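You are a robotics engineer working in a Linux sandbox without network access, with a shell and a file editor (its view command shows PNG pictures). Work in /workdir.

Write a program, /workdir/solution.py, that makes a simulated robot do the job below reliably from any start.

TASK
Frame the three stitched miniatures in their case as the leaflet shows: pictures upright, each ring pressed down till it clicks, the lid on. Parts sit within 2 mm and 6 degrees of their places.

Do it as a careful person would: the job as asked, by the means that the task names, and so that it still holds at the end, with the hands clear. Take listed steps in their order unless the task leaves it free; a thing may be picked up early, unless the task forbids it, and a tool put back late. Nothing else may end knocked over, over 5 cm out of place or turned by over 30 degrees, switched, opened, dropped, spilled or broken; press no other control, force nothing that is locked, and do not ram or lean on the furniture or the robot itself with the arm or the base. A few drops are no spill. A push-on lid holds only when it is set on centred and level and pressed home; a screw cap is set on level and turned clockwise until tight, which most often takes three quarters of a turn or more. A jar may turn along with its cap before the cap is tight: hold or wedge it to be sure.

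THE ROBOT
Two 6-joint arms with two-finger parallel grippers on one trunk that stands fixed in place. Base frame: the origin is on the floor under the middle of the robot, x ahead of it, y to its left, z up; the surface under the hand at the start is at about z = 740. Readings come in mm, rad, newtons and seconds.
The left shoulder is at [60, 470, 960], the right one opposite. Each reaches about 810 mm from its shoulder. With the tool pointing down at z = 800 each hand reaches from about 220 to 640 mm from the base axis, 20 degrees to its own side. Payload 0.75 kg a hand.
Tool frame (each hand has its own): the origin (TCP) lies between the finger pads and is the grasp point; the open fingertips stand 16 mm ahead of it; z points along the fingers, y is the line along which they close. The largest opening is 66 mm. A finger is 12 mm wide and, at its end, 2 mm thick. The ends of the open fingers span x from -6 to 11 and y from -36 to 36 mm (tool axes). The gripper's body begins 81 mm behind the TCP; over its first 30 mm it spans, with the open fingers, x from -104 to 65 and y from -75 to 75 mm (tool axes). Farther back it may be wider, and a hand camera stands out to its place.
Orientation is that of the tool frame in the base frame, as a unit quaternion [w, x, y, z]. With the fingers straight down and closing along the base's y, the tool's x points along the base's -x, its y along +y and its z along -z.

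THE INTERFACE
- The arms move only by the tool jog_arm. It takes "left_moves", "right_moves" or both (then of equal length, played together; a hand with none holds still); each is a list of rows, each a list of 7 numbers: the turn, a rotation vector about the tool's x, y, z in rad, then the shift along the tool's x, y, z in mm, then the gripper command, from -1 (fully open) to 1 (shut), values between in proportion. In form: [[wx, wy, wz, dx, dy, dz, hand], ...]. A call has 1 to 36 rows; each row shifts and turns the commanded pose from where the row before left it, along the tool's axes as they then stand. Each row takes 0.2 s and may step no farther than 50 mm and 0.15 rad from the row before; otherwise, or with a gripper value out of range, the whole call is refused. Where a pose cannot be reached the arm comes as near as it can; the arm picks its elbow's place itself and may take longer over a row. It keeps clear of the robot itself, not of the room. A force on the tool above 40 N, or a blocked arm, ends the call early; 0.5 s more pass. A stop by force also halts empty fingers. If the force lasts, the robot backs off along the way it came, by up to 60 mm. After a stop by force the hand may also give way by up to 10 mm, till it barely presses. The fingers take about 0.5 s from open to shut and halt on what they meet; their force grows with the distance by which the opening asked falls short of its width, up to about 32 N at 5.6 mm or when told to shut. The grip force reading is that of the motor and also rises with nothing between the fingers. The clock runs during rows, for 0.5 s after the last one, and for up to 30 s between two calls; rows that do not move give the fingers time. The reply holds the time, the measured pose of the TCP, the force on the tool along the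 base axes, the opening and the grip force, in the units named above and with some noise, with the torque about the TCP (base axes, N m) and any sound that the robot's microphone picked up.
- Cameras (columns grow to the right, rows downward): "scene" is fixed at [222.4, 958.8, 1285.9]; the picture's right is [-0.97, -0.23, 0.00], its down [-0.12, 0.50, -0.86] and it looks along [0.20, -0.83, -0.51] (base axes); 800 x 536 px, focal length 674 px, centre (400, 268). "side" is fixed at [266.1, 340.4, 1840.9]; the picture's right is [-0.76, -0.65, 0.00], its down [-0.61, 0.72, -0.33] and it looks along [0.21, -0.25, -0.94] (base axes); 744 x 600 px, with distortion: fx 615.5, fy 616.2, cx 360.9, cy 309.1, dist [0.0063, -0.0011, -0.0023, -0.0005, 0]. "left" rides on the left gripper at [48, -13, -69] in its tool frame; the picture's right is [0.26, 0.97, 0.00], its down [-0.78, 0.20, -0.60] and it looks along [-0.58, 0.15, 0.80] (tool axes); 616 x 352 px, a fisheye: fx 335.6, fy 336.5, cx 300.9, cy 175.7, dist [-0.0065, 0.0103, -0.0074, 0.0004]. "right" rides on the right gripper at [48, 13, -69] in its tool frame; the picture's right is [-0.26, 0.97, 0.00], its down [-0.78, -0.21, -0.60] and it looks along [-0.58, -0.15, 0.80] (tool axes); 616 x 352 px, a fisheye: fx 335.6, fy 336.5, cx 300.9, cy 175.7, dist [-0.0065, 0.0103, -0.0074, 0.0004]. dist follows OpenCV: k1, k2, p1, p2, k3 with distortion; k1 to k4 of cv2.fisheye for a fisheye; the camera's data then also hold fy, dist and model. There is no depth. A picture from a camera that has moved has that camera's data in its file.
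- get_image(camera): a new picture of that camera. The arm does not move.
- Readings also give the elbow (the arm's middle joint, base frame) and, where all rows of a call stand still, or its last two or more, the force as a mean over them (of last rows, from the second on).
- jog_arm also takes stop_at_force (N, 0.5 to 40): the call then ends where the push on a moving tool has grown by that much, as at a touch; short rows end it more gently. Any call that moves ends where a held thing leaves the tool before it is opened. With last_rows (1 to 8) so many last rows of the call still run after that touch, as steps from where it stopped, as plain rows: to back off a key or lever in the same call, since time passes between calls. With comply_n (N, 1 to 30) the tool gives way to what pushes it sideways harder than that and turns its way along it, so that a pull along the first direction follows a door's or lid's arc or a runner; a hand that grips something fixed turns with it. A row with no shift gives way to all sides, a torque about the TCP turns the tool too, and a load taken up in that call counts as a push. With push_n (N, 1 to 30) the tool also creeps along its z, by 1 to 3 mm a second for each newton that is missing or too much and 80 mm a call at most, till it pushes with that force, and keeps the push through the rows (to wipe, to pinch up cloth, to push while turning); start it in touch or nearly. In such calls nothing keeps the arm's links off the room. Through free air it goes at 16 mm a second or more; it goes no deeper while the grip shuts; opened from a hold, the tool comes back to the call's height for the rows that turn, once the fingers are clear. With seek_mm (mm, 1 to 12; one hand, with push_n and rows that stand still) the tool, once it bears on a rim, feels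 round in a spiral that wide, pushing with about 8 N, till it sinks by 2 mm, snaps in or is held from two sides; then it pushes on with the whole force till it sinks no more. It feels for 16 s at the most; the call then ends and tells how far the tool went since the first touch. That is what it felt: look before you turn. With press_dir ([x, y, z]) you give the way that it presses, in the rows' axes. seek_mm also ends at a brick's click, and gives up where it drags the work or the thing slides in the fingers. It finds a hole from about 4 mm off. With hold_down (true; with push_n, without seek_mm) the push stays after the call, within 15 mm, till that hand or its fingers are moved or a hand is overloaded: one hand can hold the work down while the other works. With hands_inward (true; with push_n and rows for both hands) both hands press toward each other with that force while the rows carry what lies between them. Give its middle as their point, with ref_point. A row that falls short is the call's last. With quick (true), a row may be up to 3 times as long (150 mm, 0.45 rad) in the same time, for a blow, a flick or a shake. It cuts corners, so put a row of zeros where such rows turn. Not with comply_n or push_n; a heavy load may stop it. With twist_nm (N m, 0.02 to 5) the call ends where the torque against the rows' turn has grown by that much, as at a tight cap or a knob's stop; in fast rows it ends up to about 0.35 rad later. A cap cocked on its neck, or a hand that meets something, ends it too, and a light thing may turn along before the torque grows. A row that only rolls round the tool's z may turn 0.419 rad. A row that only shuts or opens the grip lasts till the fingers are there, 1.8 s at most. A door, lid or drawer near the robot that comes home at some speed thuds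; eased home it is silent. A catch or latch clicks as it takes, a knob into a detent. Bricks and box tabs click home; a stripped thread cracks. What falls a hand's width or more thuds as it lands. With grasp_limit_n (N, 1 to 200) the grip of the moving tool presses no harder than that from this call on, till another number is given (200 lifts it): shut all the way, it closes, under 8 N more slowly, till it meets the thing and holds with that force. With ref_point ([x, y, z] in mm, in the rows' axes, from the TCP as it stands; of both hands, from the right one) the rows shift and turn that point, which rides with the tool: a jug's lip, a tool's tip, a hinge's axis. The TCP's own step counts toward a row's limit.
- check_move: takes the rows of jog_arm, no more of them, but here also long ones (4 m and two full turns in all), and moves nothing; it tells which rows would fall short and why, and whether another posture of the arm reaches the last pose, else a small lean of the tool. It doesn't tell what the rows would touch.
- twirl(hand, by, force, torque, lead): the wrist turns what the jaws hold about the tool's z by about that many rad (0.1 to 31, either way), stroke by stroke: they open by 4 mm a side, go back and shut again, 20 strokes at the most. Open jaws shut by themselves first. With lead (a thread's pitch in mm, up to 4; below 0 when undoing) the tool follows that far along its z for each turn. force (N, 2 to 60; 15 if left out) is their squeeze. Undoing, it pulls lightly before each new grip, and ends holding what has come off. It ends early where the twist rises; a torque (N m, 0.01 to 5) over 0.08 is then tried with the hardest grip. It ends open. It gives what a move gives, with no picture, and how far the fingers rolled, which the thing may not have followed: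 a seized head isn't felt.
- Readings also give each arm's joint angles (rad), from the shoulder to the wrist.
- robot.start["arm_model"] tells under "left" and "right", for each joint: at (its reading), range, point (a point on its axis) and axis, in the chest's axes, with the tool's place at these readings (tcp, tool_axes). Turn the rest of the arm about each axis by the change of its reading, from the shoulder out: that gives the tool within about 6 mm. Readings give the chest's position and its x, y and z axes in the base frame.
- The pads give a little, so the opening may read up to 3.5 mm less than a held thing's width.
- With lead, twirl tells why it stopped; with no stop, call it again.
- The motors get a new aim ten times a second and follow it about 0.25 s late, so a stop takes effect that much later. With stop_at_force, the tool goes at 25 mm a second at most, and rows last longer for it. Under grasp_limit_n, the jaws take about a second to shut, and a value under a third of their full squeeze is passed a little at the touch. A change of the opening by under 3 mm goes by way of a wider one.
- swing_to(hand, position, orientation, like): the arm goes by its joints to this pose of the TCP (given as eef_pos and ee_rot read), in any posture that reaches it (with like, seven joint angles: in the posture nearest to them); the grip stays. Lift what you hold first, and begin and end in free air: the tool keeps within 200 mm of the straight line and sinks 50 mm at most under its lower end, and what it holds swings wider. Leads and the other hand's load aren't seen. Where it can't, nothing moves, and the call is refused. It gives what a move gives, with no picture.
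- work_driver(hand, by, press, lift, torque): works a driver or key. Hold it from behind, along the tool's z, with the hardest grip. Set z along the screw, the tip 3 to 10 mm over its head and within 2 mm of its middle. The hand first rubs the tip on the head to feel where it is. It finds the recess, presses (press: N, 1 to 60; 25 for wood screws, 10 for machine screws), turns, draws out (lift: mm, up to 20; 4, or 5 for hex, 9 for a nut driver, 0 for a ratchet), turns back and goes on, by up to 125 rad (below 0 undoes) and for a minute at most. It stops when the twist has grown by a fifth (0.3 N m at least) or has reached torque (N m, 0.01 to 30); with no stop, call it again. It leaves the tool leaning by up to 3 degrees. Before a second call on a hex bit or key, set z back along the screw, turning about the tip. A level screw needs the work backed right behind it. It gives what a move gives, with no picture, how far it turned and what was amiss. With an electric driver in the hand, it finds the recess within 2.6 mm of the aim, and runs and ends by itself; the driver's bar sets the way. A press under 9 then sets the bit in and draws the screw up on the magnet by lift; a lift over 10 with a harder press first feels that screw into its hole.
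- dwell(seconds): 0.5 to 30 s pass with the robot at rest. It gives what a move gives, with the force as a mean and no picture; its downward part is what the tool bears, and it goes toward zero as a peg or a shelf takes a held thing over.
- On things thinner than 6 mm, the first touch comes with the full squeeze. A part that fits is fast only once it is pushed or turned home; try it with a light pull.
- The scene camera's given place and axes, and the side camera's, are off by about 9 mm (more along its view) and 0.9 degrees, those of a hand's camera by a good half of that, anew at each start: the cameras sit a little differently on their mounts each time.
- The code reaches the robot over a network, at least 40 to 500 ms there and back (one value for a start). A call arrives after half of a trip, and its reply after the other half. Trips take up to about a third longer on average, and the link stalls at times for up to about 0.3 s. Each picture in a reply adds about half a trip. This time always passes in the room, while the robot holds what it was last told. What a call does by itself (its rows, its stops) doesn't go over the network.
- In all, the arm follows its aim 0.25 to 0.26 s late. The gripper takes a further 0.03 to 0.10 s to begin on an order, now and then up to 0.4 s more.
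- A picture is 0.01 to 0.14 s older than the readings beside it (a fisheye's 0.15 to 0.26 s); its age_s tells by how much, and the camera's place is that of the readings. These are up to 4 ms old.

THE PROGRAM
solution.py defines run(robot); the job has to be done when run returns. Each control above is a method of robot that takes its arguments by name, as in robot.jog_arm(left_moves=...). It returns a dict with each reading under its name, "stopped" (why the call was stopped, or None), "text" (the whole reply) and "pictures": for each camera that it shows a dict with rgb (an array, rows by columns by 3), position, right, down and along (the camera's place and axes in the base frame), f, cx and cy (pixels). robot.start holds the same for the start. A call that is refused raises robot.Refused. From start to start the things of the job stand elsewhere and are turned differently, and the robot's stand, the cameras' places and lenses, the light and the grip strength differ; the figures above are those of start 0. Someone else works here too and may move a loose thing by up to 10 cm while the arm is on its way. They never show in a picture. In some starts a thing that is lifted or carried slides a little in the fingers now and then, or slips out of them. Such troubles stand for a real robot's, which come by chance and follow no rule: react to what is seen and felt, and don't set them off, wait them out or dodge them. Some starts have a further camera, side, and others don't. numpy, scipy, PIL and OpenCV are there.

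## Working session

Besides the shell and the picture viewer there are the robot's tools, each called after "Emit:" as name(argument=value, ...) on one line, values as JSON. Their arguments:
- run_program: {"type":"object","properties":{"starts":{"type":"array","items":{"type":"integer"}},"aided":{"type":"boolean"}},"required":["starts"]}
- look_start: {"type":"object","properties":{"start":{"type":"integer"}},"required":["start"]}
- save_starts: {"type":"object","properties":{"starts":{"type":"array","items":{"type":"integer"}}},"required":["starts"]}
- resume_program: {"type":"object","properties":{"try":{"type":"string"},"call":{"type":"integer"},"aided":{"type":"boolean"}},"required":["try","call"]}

Start 0 reads:
time_s: 0.0
left_eef_pos: [394.5, 294.8, 1011.4]
left_ee_rot: [-0.007, 0.001, 1.0, 0.004]
left_force: [-0.6, -0.3, 0.6]
left_torque: [-0.01, 0.0, 0.04]
left_width: 65.9
left_gripper_force: 0.1
left_joint angles: [0.483, 0.082, 0.0, 1.634, 0.0, 1.443, 0.48]
left_elbow: [133.9, 431.0, 1254.0]
right_eef_pos: [344.8, -74.5, 1030.6]
right_ee_rot: [-0.005, -0.002, 1.0, -0.008]
right_force: [-0.2, -0.7, -0.5]
right_torque: [0.03, -0.02, 0.01]
right_width: 65.9
right_gripper_force: 0.0
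right_joint angles: [0.946, 0.487, 0.0, 0.974, 0.0, 1.7, 0.942]
right_elbow: [173.0, -312.9, 1197.0]
chest position: [0.1, -0.1, 959.9]
chest axes: [[1.0, 0.0, 0.0], [0.0, 1.0, 0.0], [0.0, 0.0, 1.0]]
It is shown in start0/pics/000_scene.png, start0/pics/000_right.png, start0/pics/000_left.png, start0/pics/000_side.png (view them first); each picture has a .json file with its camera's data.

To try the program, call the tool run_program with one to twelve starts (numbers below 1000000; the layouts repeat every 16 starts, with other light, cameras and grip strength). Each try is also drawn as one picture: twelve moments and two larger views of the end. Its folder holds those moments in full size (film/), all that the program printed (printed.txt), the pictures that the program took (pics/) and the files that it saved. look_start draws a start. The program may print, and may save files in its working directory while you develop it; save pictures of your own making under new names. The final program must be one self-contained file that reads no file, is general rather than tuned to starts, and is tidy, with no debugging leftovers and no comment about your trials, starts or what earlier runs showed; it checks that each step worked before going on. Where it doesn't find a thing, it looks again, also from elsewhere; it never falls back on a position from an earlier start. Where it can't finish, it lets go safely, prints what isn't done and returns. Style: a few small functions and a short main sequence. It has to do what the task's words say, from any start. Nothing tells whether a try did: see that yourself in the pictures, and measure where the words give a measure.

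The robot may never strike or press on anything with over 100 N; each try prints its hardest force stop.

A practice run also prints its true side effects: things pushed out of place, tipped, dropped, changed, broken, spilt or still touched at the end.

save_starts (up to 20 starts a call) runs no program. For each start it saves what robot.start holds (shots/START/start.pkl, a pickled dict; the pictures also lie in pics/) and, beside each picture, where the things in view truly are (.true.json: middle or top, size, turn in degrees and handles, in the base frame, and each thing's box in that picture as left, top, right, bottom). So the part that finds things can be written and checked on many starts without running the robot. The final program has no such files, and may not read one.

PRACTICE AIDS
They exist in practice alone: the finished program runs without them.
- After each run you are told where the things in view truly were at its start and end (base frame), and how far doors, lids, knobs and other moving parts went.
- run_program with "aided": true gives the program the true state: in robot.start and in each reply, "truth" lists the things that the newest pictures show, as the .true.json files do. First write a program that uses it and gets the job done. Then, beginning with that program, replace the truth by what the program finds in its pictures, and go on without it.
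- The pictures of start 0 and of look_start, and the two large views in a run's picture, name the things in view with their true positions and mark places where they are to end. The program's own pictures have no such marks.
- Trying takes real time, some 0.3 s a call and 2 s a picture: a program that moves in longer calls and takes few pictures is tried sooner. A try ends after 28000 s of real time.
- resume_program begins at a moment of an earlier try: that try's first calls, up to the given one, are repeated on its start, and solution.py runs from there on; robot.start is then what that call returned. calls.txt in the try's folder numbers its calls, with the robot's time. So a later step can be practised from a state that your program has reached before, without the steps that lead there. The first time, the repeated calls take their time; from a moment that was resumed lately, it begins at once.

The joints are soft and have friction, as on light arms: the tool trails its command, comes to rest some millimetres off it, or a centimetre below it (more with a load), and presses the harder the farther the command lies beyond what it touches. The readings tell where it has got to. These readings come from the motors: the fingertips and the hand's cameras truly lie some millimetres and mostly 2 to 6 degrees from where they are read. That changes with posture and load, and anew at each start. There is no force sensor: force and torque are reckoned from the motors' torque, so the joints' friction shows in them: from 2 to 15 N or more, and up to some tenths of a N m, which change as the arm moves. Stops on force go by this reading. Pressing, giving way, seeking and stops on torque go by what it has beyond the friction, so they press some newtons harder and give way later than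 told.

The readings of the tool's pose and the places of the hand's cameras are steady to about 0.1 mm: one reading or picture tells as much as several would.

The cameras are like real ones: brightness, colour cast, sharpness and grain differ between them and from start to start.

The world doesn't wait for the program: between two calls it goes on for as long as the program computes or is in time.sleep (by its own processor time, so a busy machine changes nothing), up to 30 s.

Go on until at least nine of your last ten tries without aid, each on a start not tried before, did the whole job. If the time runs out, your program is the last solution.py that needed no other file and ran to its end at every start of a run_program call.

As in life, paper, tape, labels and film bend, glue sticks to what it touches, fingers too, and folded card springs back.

```bash
cd /workdir; ls -laR . | head -50; cat start0/pics/*.json; nproc; free -g; python3 -V
```

```text
.:
total 16
drwxr-xr-x  4 agent agent 4096 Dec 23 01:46 .
drwxr-xr-x 22 root  root  4096 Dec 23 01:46 ..
drwxr-xr-x  2 agent agent 4096 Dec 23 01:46 pics
drwxr-xr-x  3 agent agent 4096 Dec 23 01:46 start0

./pics:
total 8
drwxr-xr-x 2 agent agent 4096 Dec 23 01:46 .
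drwxr-xr-x 4 agent agent 4096 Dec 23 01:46 ..

./start0:
total 12
drwxr-xr-x 3 agent agent 4096 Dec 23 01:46 .
drwxr-xr-x 4 agent agent 4096 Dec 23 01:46 ..
drwxr-xr-x 2 agent agent 4096 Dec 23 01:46 pics

./start0/pics:
total 1884
drwxr-xr-x 2 agent agent   4096 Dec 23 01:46 .
drwxr-xr-x 3 agent agent   4096 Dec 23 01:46 ..
-rw-r--r-- 1 agent agent    273 Jan  1  1970 000_left.json
-rw-r--r-- 1 agent agent 342605 Jan  1  1970 000_left.png
-rw-r--r-- 1 agent agent    274 Jan  1  1970 000_right.json
-rw-r--r-- 1 agent agent 325912 Jan  1  1970 000_right.png
-rw-r--r-- 1 agent agent    196 Jan  1  1970 000_scene.json
-rw-r--r-- 1 agent agent 632305 Jan  1  1970 000_scene.png
-rw-r--r-- 1 agent agent    276 Jan  1  1970 000_side.json
-rw-r--r-- 1 agent agent 597932 Jan  1  1970 000_side.png
{"position": [346.9, 282.0, 1081.1], "right": [-0.2538, 0.9672, 0.0101], "down": [0.7851, 0.1999, 0.5863], "along": [0.5651, 0.1567, -0.8101], "f": 335.6, "cx": 300.9, "cy": 175.7, "fy": 336.5, "dist": [-0.0065, 0.0103, -0.0074, 0.0004], "model": "fisheye", "age_s": 0.225}{"position": [297.7, -61.6, 1100.2], "right": [0.2527, 0.9673, -0.0181], "down": [0.7833, -0.1937, 0.5907], "along": [0.568, -0.1635, -0.8067], "f": 335.6, "cx": 300.9, "cy": 175.7, "fy": 336.5, "dist": [-0.0065, 0.0103, -0.0074, 0.0004], "model": "fisheye", "age_s": 0.187}{"position": [222.4, 958.8, 1285.9], "right": [-0.9724, -0.2332, 0.0], "down": [-0.1197, 0.499, -0.8583], "along": [0.2002, -0.8346, -0.5132], "f": 674.5, "cx": 400.0, "cy": 268.0, "age_s": 0.087}{"position": [266.1, 340.4, 1840.9], "right": [-0.7625, -0.6469, 0.0], "down": [-0.611, 0.7202, -0.3286], "along": [0.2126, -0.2506, -0.9445], "f": 615.5, "cx": 360.9, "cy": 309.1, "fy": 616.2, "dist": [0.0063, -0.0011, -0.0023, -0.0005, 0], "model": "radial",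 "age_s": 0.115}2
               total        used        free      shared  buff/cache   available
Mem:               3           0           3           0           0           3
Swap:              0           0           0
Python 3.13.15
```

View /workdir/start0/pics/000_scene.png

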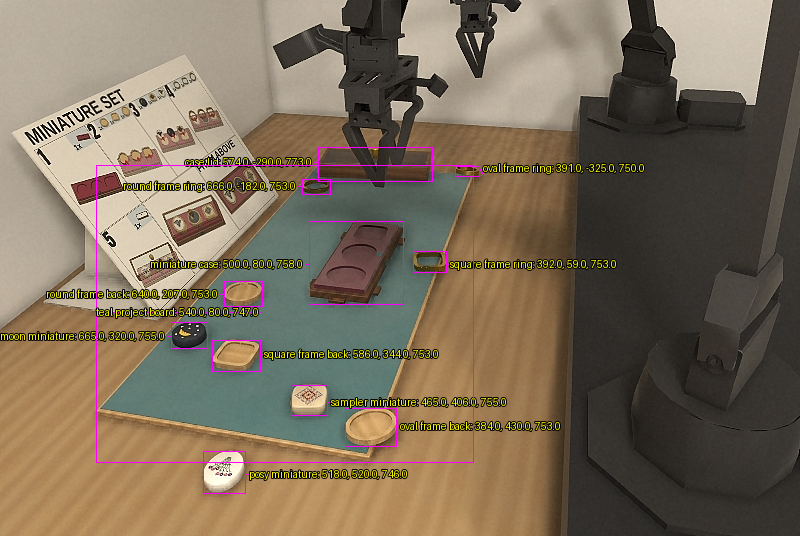

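View /workdir/start0/pics/000_right.png

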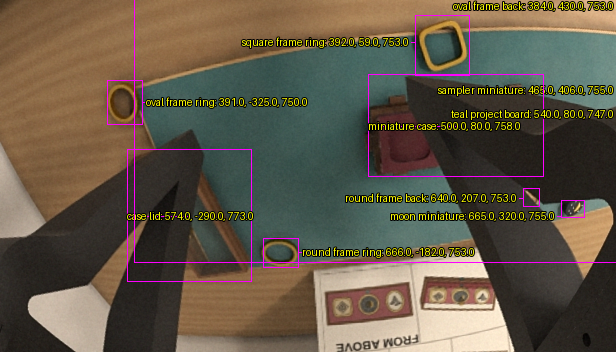

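View /workdir/start0/pics/000_left.png

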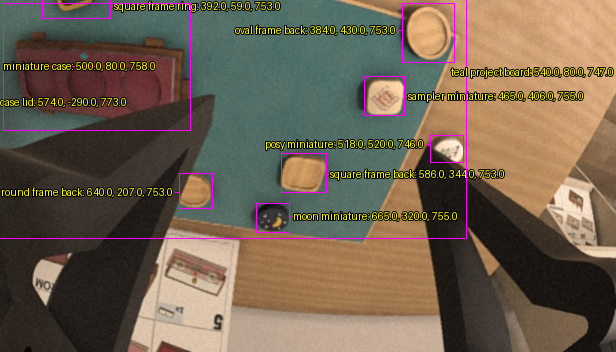

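View /workdir/start0/pics/000_side.png

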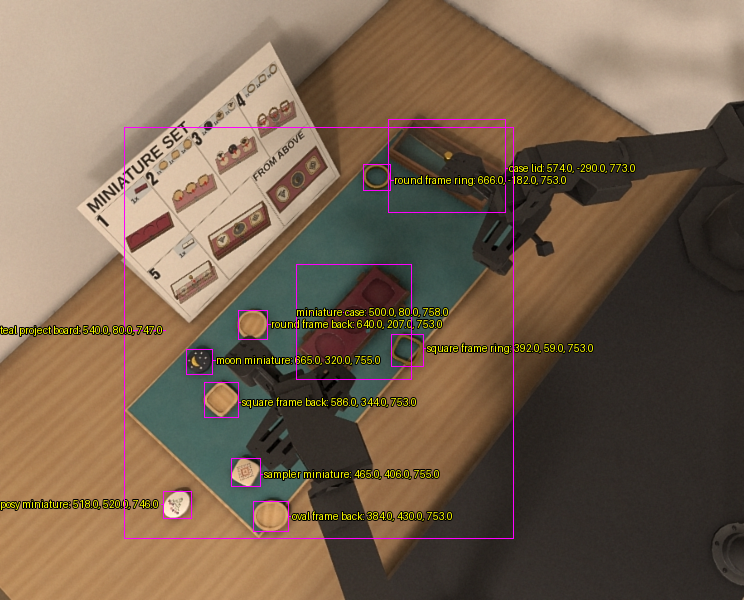

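Emit:
save_starts(starts=[0,1,2,3,4,5,6,7,8,9,10,11,12,13,14,15,16,17,18,19])

```text
shots/0: start.pkl, pics/000_scene.true.json, pics/000_right.true.json, pics/000_left.true.json, pics/000_side.true.json
shots/1: start.pkl, pics/000_scene.true.json, pics/000_right.true.json, pics/000_left.true.json, pics/000_side.true.json
shots/2: start.pkl, pics/000_scene.true.json, pics/000_right.true.json, pics/000_left.true.json, pics/000_side.true.json
shots/3: start.pkl, pics/000_scene.true.json, pics/000_right.true.json, pics/000_left.true.json, pics/000_side.true.json
shots/4: start.pkl, pics/000_scene.true.json, pics/000_right.true.json, pics/000_left.true.json, pics/000_side.true.json
shots/5: start.pkl, pics/000_scene.true.json, pics/000_right.true.json, pics/000_left.true.json, pics/000_side.true.json
shots/6: start.pkl, pics/000_scene.true.json, pics/000_right.true.json, pics/000_left.true.json, pics/000_side.true.json
shots/7: start.pkl, pics/000_scene.true.json, pics/000_right.true.json, pics/000_left.true.json, pics/000_side.true.json
shots/8: start.pkl, pics/000_scene.true.json, pics/000_right.true.json, pics/000_left.true.json, pics/000_side.true.json
shots/9: start.pkl, pics/000_scene.true.json, pics/000_right.true.json, pics/000_left.true.json, pics/000_side.true.json
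shots/10: start.pkl, pics/000_scene.true.json, pics/000_right.true.json, pics/000_left.true.json, pics/000_side.true.json
shots/11: start.pkl, pics/000_scene.true.json, pics/000_right.true.json, pics/000_left.true.json, pics/000_side.true.json
shots/12: start.pkl, pics/000_scene.true.json, pics/000_right.true.json, pics/000_left.true.json, pics/000_side.true.json
shots/13: start.pkl, pics/000_scene.true.json, pics/000_right.true.json, pics/000_left.true.json, pics/000_side.true.json
shots/14: start.pkl, pics/000_scene.true.json, pics/000_right.true.json, pics/000_left.true.json, pics/000_side.true.json
shots/15: start.pkl, pics/000_scene.true.json, pics/000_right.true.json, pics/000_left.true.json, pics/000_side.true.json
shots/16: start.pkl, pics/000_scene.true.json, pics/000_right.true.json, pics/000_left.true.json, pics/000_side.true.json
shots/17: start.pkl, pics/000_scene.true.json, pics/000_right.true.json, pics/000_left.true.json, pics/000_side.true.json
shots/18: start.pkl, pics/000_scene.true.json, pics/000_right.true.json, pics/000_left.true.json, pics/000_side.true.json
shots/19: start.pkl, pics/000_scene.true.json, pics/000_right.true.json, pics/000_left.true.json, pics/000_side.true.json
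```

```bash
cd /workdir; ls -R shots/0; cat shots/0/pics/000_scene.true.json; python3 -c "
import pickle,numpy as np
s=pickle.load(open('shots/0/start.pkl','rb'))
for k,v in s.items():
    if k=='pictures':
        for c,p in v.items(): print(c,{a:(b.shape if a=='rgb' else b) for a,b in p.items()})
    else: print(k,repr(v))
"; pip list 2>/dev/null
```

```text
shots/0:
pics
start.pkl

shots/0/pics:
000_left.json
000_left.png
000_left.true.json
000_right.json
000_right.png
000_right.true.json
000_scene.json
000_scene.png
000_scene.true.json
000_side.json
000_side.png
000_side.true.json
{"time_s": 0.0, "things": [{"name": "oval frame back", "centre": [384.0, 430.0, 753.0], "size": [47.0, 57.0, 8.0], "yaw": -49.0, "tilt": 0, "foot_top_z": [749.0, 757.0], "box": [345, 408, 396, 446]}, {"name": "posy miniature", "centre": [518.0, 520.0, 746.0], "size": [37.0, 47.0, 13.0], "yaw": -6.0, "tilt": 0, "foot_top_z": [740.0, 753.0], "box": [203, 451, 245, 493]}, {"name": "square frame back", "centre": [586.0, 344.0, 753.0], "size": [50.0, 50.0, 8.0], "yaw": 0.0, "tilt": 0, "foot_top_z": [749.0, 757.0], "box": [212, 340, 260, 371]}, {"name": "sampler miniature", "centre": [465.0, 406.0, 755.0], "size": [40.0, 40.0, 13.0], "yaw": 14.0, "tilt": 0, "foot_top_z": [749.0, 762.0], "box": [291, 385, 327, 415]}, {"name": "round frame back", "centre": [640.0, 207.0, 753.0], "size": [53.0, 53.0, 8.0], "yaw": 107.0, "tilt": 0, "foot_top_z": [749.0, 757.0], "box": [224, 281, 262, 306]}, {"name": "moon miniature", "centre": [665.0, 320.0, 755.0], "size": [43.0, 43.0, 13.0], "yaw": -108.0, "tilt": 0, "foot_top_z": [749.0, 762.0], "box": [171, 322, 207, 348]}, {"name": "case lid", "centre": [574.0, -290.0, 773.0], "size": [221.0, 89.0, 49.0], "yaw": -174.0, "tilt": 0, "foot_top_z": [749.0, 798.0],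 "box": [318, 147, 432, 181]}, {"name": "oval frame ring", "centre": [391.0, -325.0, 750.0], "size": [47.0, 57.0, 8.0], "yaw": 30.0, "tilt": 12, "foot_top_z": [738.0, 761.0], "box": [455, 166, 479, 176]}, {"name": "square frame ring", "centre": [392.0, 59.0, 753.0], "size": [50.0, 50.0, 8.0], "yaw": 15.0, "tilt": 0, "foot_top_z": [749.0, 757.0], "box": [413, 251, 446, 272]}, {"name": "round frame ring", "centre": [666.0, -182.0, 753.0], "size": [53.0, 53.0, 8.0], "yaw": -4.0, "tilt": 0, "foot_top_z": [749.0, 757.0], "box": [302, 179, 330, 194]}, {"name": "miniature case", "centre": [500.0, 80.0, 758.0], "size": [221.0, 89.0, 19.0], "yaw": -90.0, "tilt": 0, "foot_top_z": [749.0, 768.0], "box": [309, 221, 403, 304]}, {"name": "teal project board", "centre": [540.0, 80.0, 747.0], "size": [780.0, 330.0, 14.0], "yaw": -90.0, "tilt": 0, "foot_top_z": [740.0, 754.0], "box": [96, 165, 473, 462]}]}stopped None
text 'time_s: 0.0\nleft_eef_pos: [394.5, 294.8, 1011.4]\nleft_ee_rot: [-0.007, 0.001, 1.0, 0.004]\nleft_force: [-0.6, -0.3, 0.6]\nleft_torque: [-0.01, 0.0, 0.04]\nleft_width: 65.9\nleft_gripper_force: 0.1\nleft_joint angles: [0.483, 0.082, 0.0, 1.634, 0.0, 1.443, 0.48]\nleft_elbow: [133.9, 431.0, 1254.0]\nright_eef_pos: [344.8, -74.5, 1030.6]\nright_ee_rot: [-0.005, -0.002, 1.0, -0.008]\nright_force: [-0.2, -0.7, -0.5]\nright_torque: [0.03, -0.02, 0.01]\nright_width: 65.9\nright_gripper_force: 0.0\nright_joint angles: [0.946, 0.487, 0.0, 0.974, 0.0, 1.7, 0.942]\nright_elbow: [173.0, -312.9, 1197.0]\nchest position: [0.1, -0.1, 959.9]\nchest axes: [[1.0, 0.0, 0.0], [0.0, 1.0, 0.0], [0.0, 0.0, 1.0]]'
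time_s 0.0
left_eef_pos [394.5, 294.8, 1011.4]
left_ee_rot [-0.007, 0.001, 1.0, 0.004]
left_force [-0.6, -0.3, 0.6]
left_torque [-0.01, 0.0, 0.04]
left_width 65.9
left_gripper_force 0.1
left_joint angles [0.483, 0.082, 0.0, 1.634, 0.0, 1.443, 0.48]
left_elbow [133.9, 431.0, 1254.0]
right_eef_pos [344.8, -74.5, 1030.6]
right_ee_rot [-0.005, -0.002, 1.0, -0.008]
right_force [-0.2, -0.7, -0.5]
right_torque [0.03, -0.02, 0.01]
right_width 65.9
right_gripper_force 0.0
right_joint angles [0.946, 0.487, 0.0, 0.974, 0.0, 1.7, 0.942]
right_elbow [173.0, -312.9, 1197.0]
chest position [0.1, -0.1, 959.9]
chest axes [[1.0, 0.0, 0.0], [0.0, 1.0, 0.0], [0.0, 0.0, 1.0]]
scene {'position': array([ 222.4,  958.8, 1285.9]), 'right': array([-0.9724, -0.2332,  0.    ]), 'down': array([-0.1197,  0.499 , -0.8583]), 'along': array([ 0.2002, -0.8346, -0.5132]), 'f': 674.5, 'cx': 400.0, 'cy': 268.0, 'age_s': 0.087, 'rgb': (536, 800, 3)}
right {'position': array([ 297.7,  -61.6, 1100.2]), 'right': array([ 0.2527,  0.9673, -0.0181]), 'down': array([ 0.7833, -0.1937,  0.5907]), 'along': array([ 0.568 , -0.1635, -0.8067]), 'f': 335.6, 'cx': 300.9, 'cy': 175.7, 'fy': 336.5, 'dist': array([-0.0065,  0.0103, -0.0074,  0.0004]), 'model': 'fisheye', 'age_s': 0.187, 'rgb': (352, 616, 3)}
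left {'position': array([ 346.9,  282. , 1081.1]), 'right': array([-0.2538,  0.9672,  0.0101]), 'down': array([0.7851, 0.1999, 0.5863]), 'along': array([ 0.5651,  0.1567, -0.8101]), 'f': 335.6, 'cx': 300.9, 'cy': 175.7, 'fy': 336.5, 'dist': array([-0.0065,  0.0103, -0.0074,  0.0004]), 'model': 'fisheye', 'age_s': 0.225, 'rgb': (352, 616, 3)}
side {'position': array([ 266.1,  340.4, 1840.9]), 'right': array([-0.7625, -0.6469,  0.    ]), 'down': array([-0.611 ,  0.7202, -0.3286]), 'along': array([ 0.2126, -0.2506, -0.9445]), 'f': 615.5, 'cx': 360.9, 'cy': 309.1, 'fy': 616.2, 'dist': array([ 0.0063, -0.0011, -0.0023, -0.0005,  0.    ]), 'model': 'radial', 'age_s': 0.115, 'rgb': (600, 744, 3)}
arm_model {'left': {'at': [0.48276, 0.08151, 0.0, 1.63293, 0.00017, 1.44286, 0.47962], 'range': [[-3.05433, 3.05433], [-1.81514, 1.22173], [0.0, 0.0], [0.03491, 3.10669], [-3.05433, 3.05433], [-1.8326, 2.19911], [-3.05433, 3.05433]], 'point': [[60.0, 470.0, -48.0], [60.0, 470.0, 0.0], [60.0, 470.0, 0.0], [134.2, 431.1, 294.2], [309.5, 339.2, 265.5], [397.2, 293.3, 251.2], [395.7, 294.0, 146.5]], 'axis': [[0.0, 0.0, -1.0], [0.4642, 0.8857, 0.0], [0.0, 0.0, 0.0], [0.4642, 0.8857, 0.0], [-0.8766, 0.4594, 0.1431], [0.4642, 0.8857, -0.0001], [0.0139, -0.0072, 0.9999]], 'slides': [False, False, False, False, False, False, False], 'tcp': [394.5, 294.7, 51.5], 'tool_axes': [[-0.9999, 0.0022, 0.0131], [0.0023, 1.0, 0.0071], [-0.0131, 0.0072, -0.9999]]}, 'right': {'at': [0.94649, 0.48642, 0.0, 0.97424, 0.00017, 1.69943, 0.94265], 'range': [[-3.05433, 3.05433], [-1.81514, 1.22173], [0.0, 0.0], [0.03491, 3.10669], [-3.05433, 3.05433], [-1.8326, 2.19911], [-3.05433, 3.05433]], 'point': [[60.0, -470.0, -48.1], [60.0, -470.0, 0.0], [60.0, -470.0, 0.0], [172.8, -313.5, 237.3], [289.0, -152.2, 259.3],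 [347.1, -71.6, 270.3], [345.9, -73.1, 165.6]], 'axis': [[0.0, 0.0, 1.0], [-0.8113, 0.5846, 0.0], [0.0, 0.0, 0.0], [-0.8113, 0.5846, 0.0], [0.581, 0.8064, 0.1099], [-0.8114, 0.5846, 0.0002], [-0.011, -0.015, -0.9998]], 'slides': [False, False, False, False, False, False, False], 'tcp': [344.9, -74.5, 70.6], 'tool_axes': [[-0.9999, -0.003, 0.0103], [-0.0031, 0.9999, -0.0149], [-0.0102, -0.015, -0.9998]]}}
```

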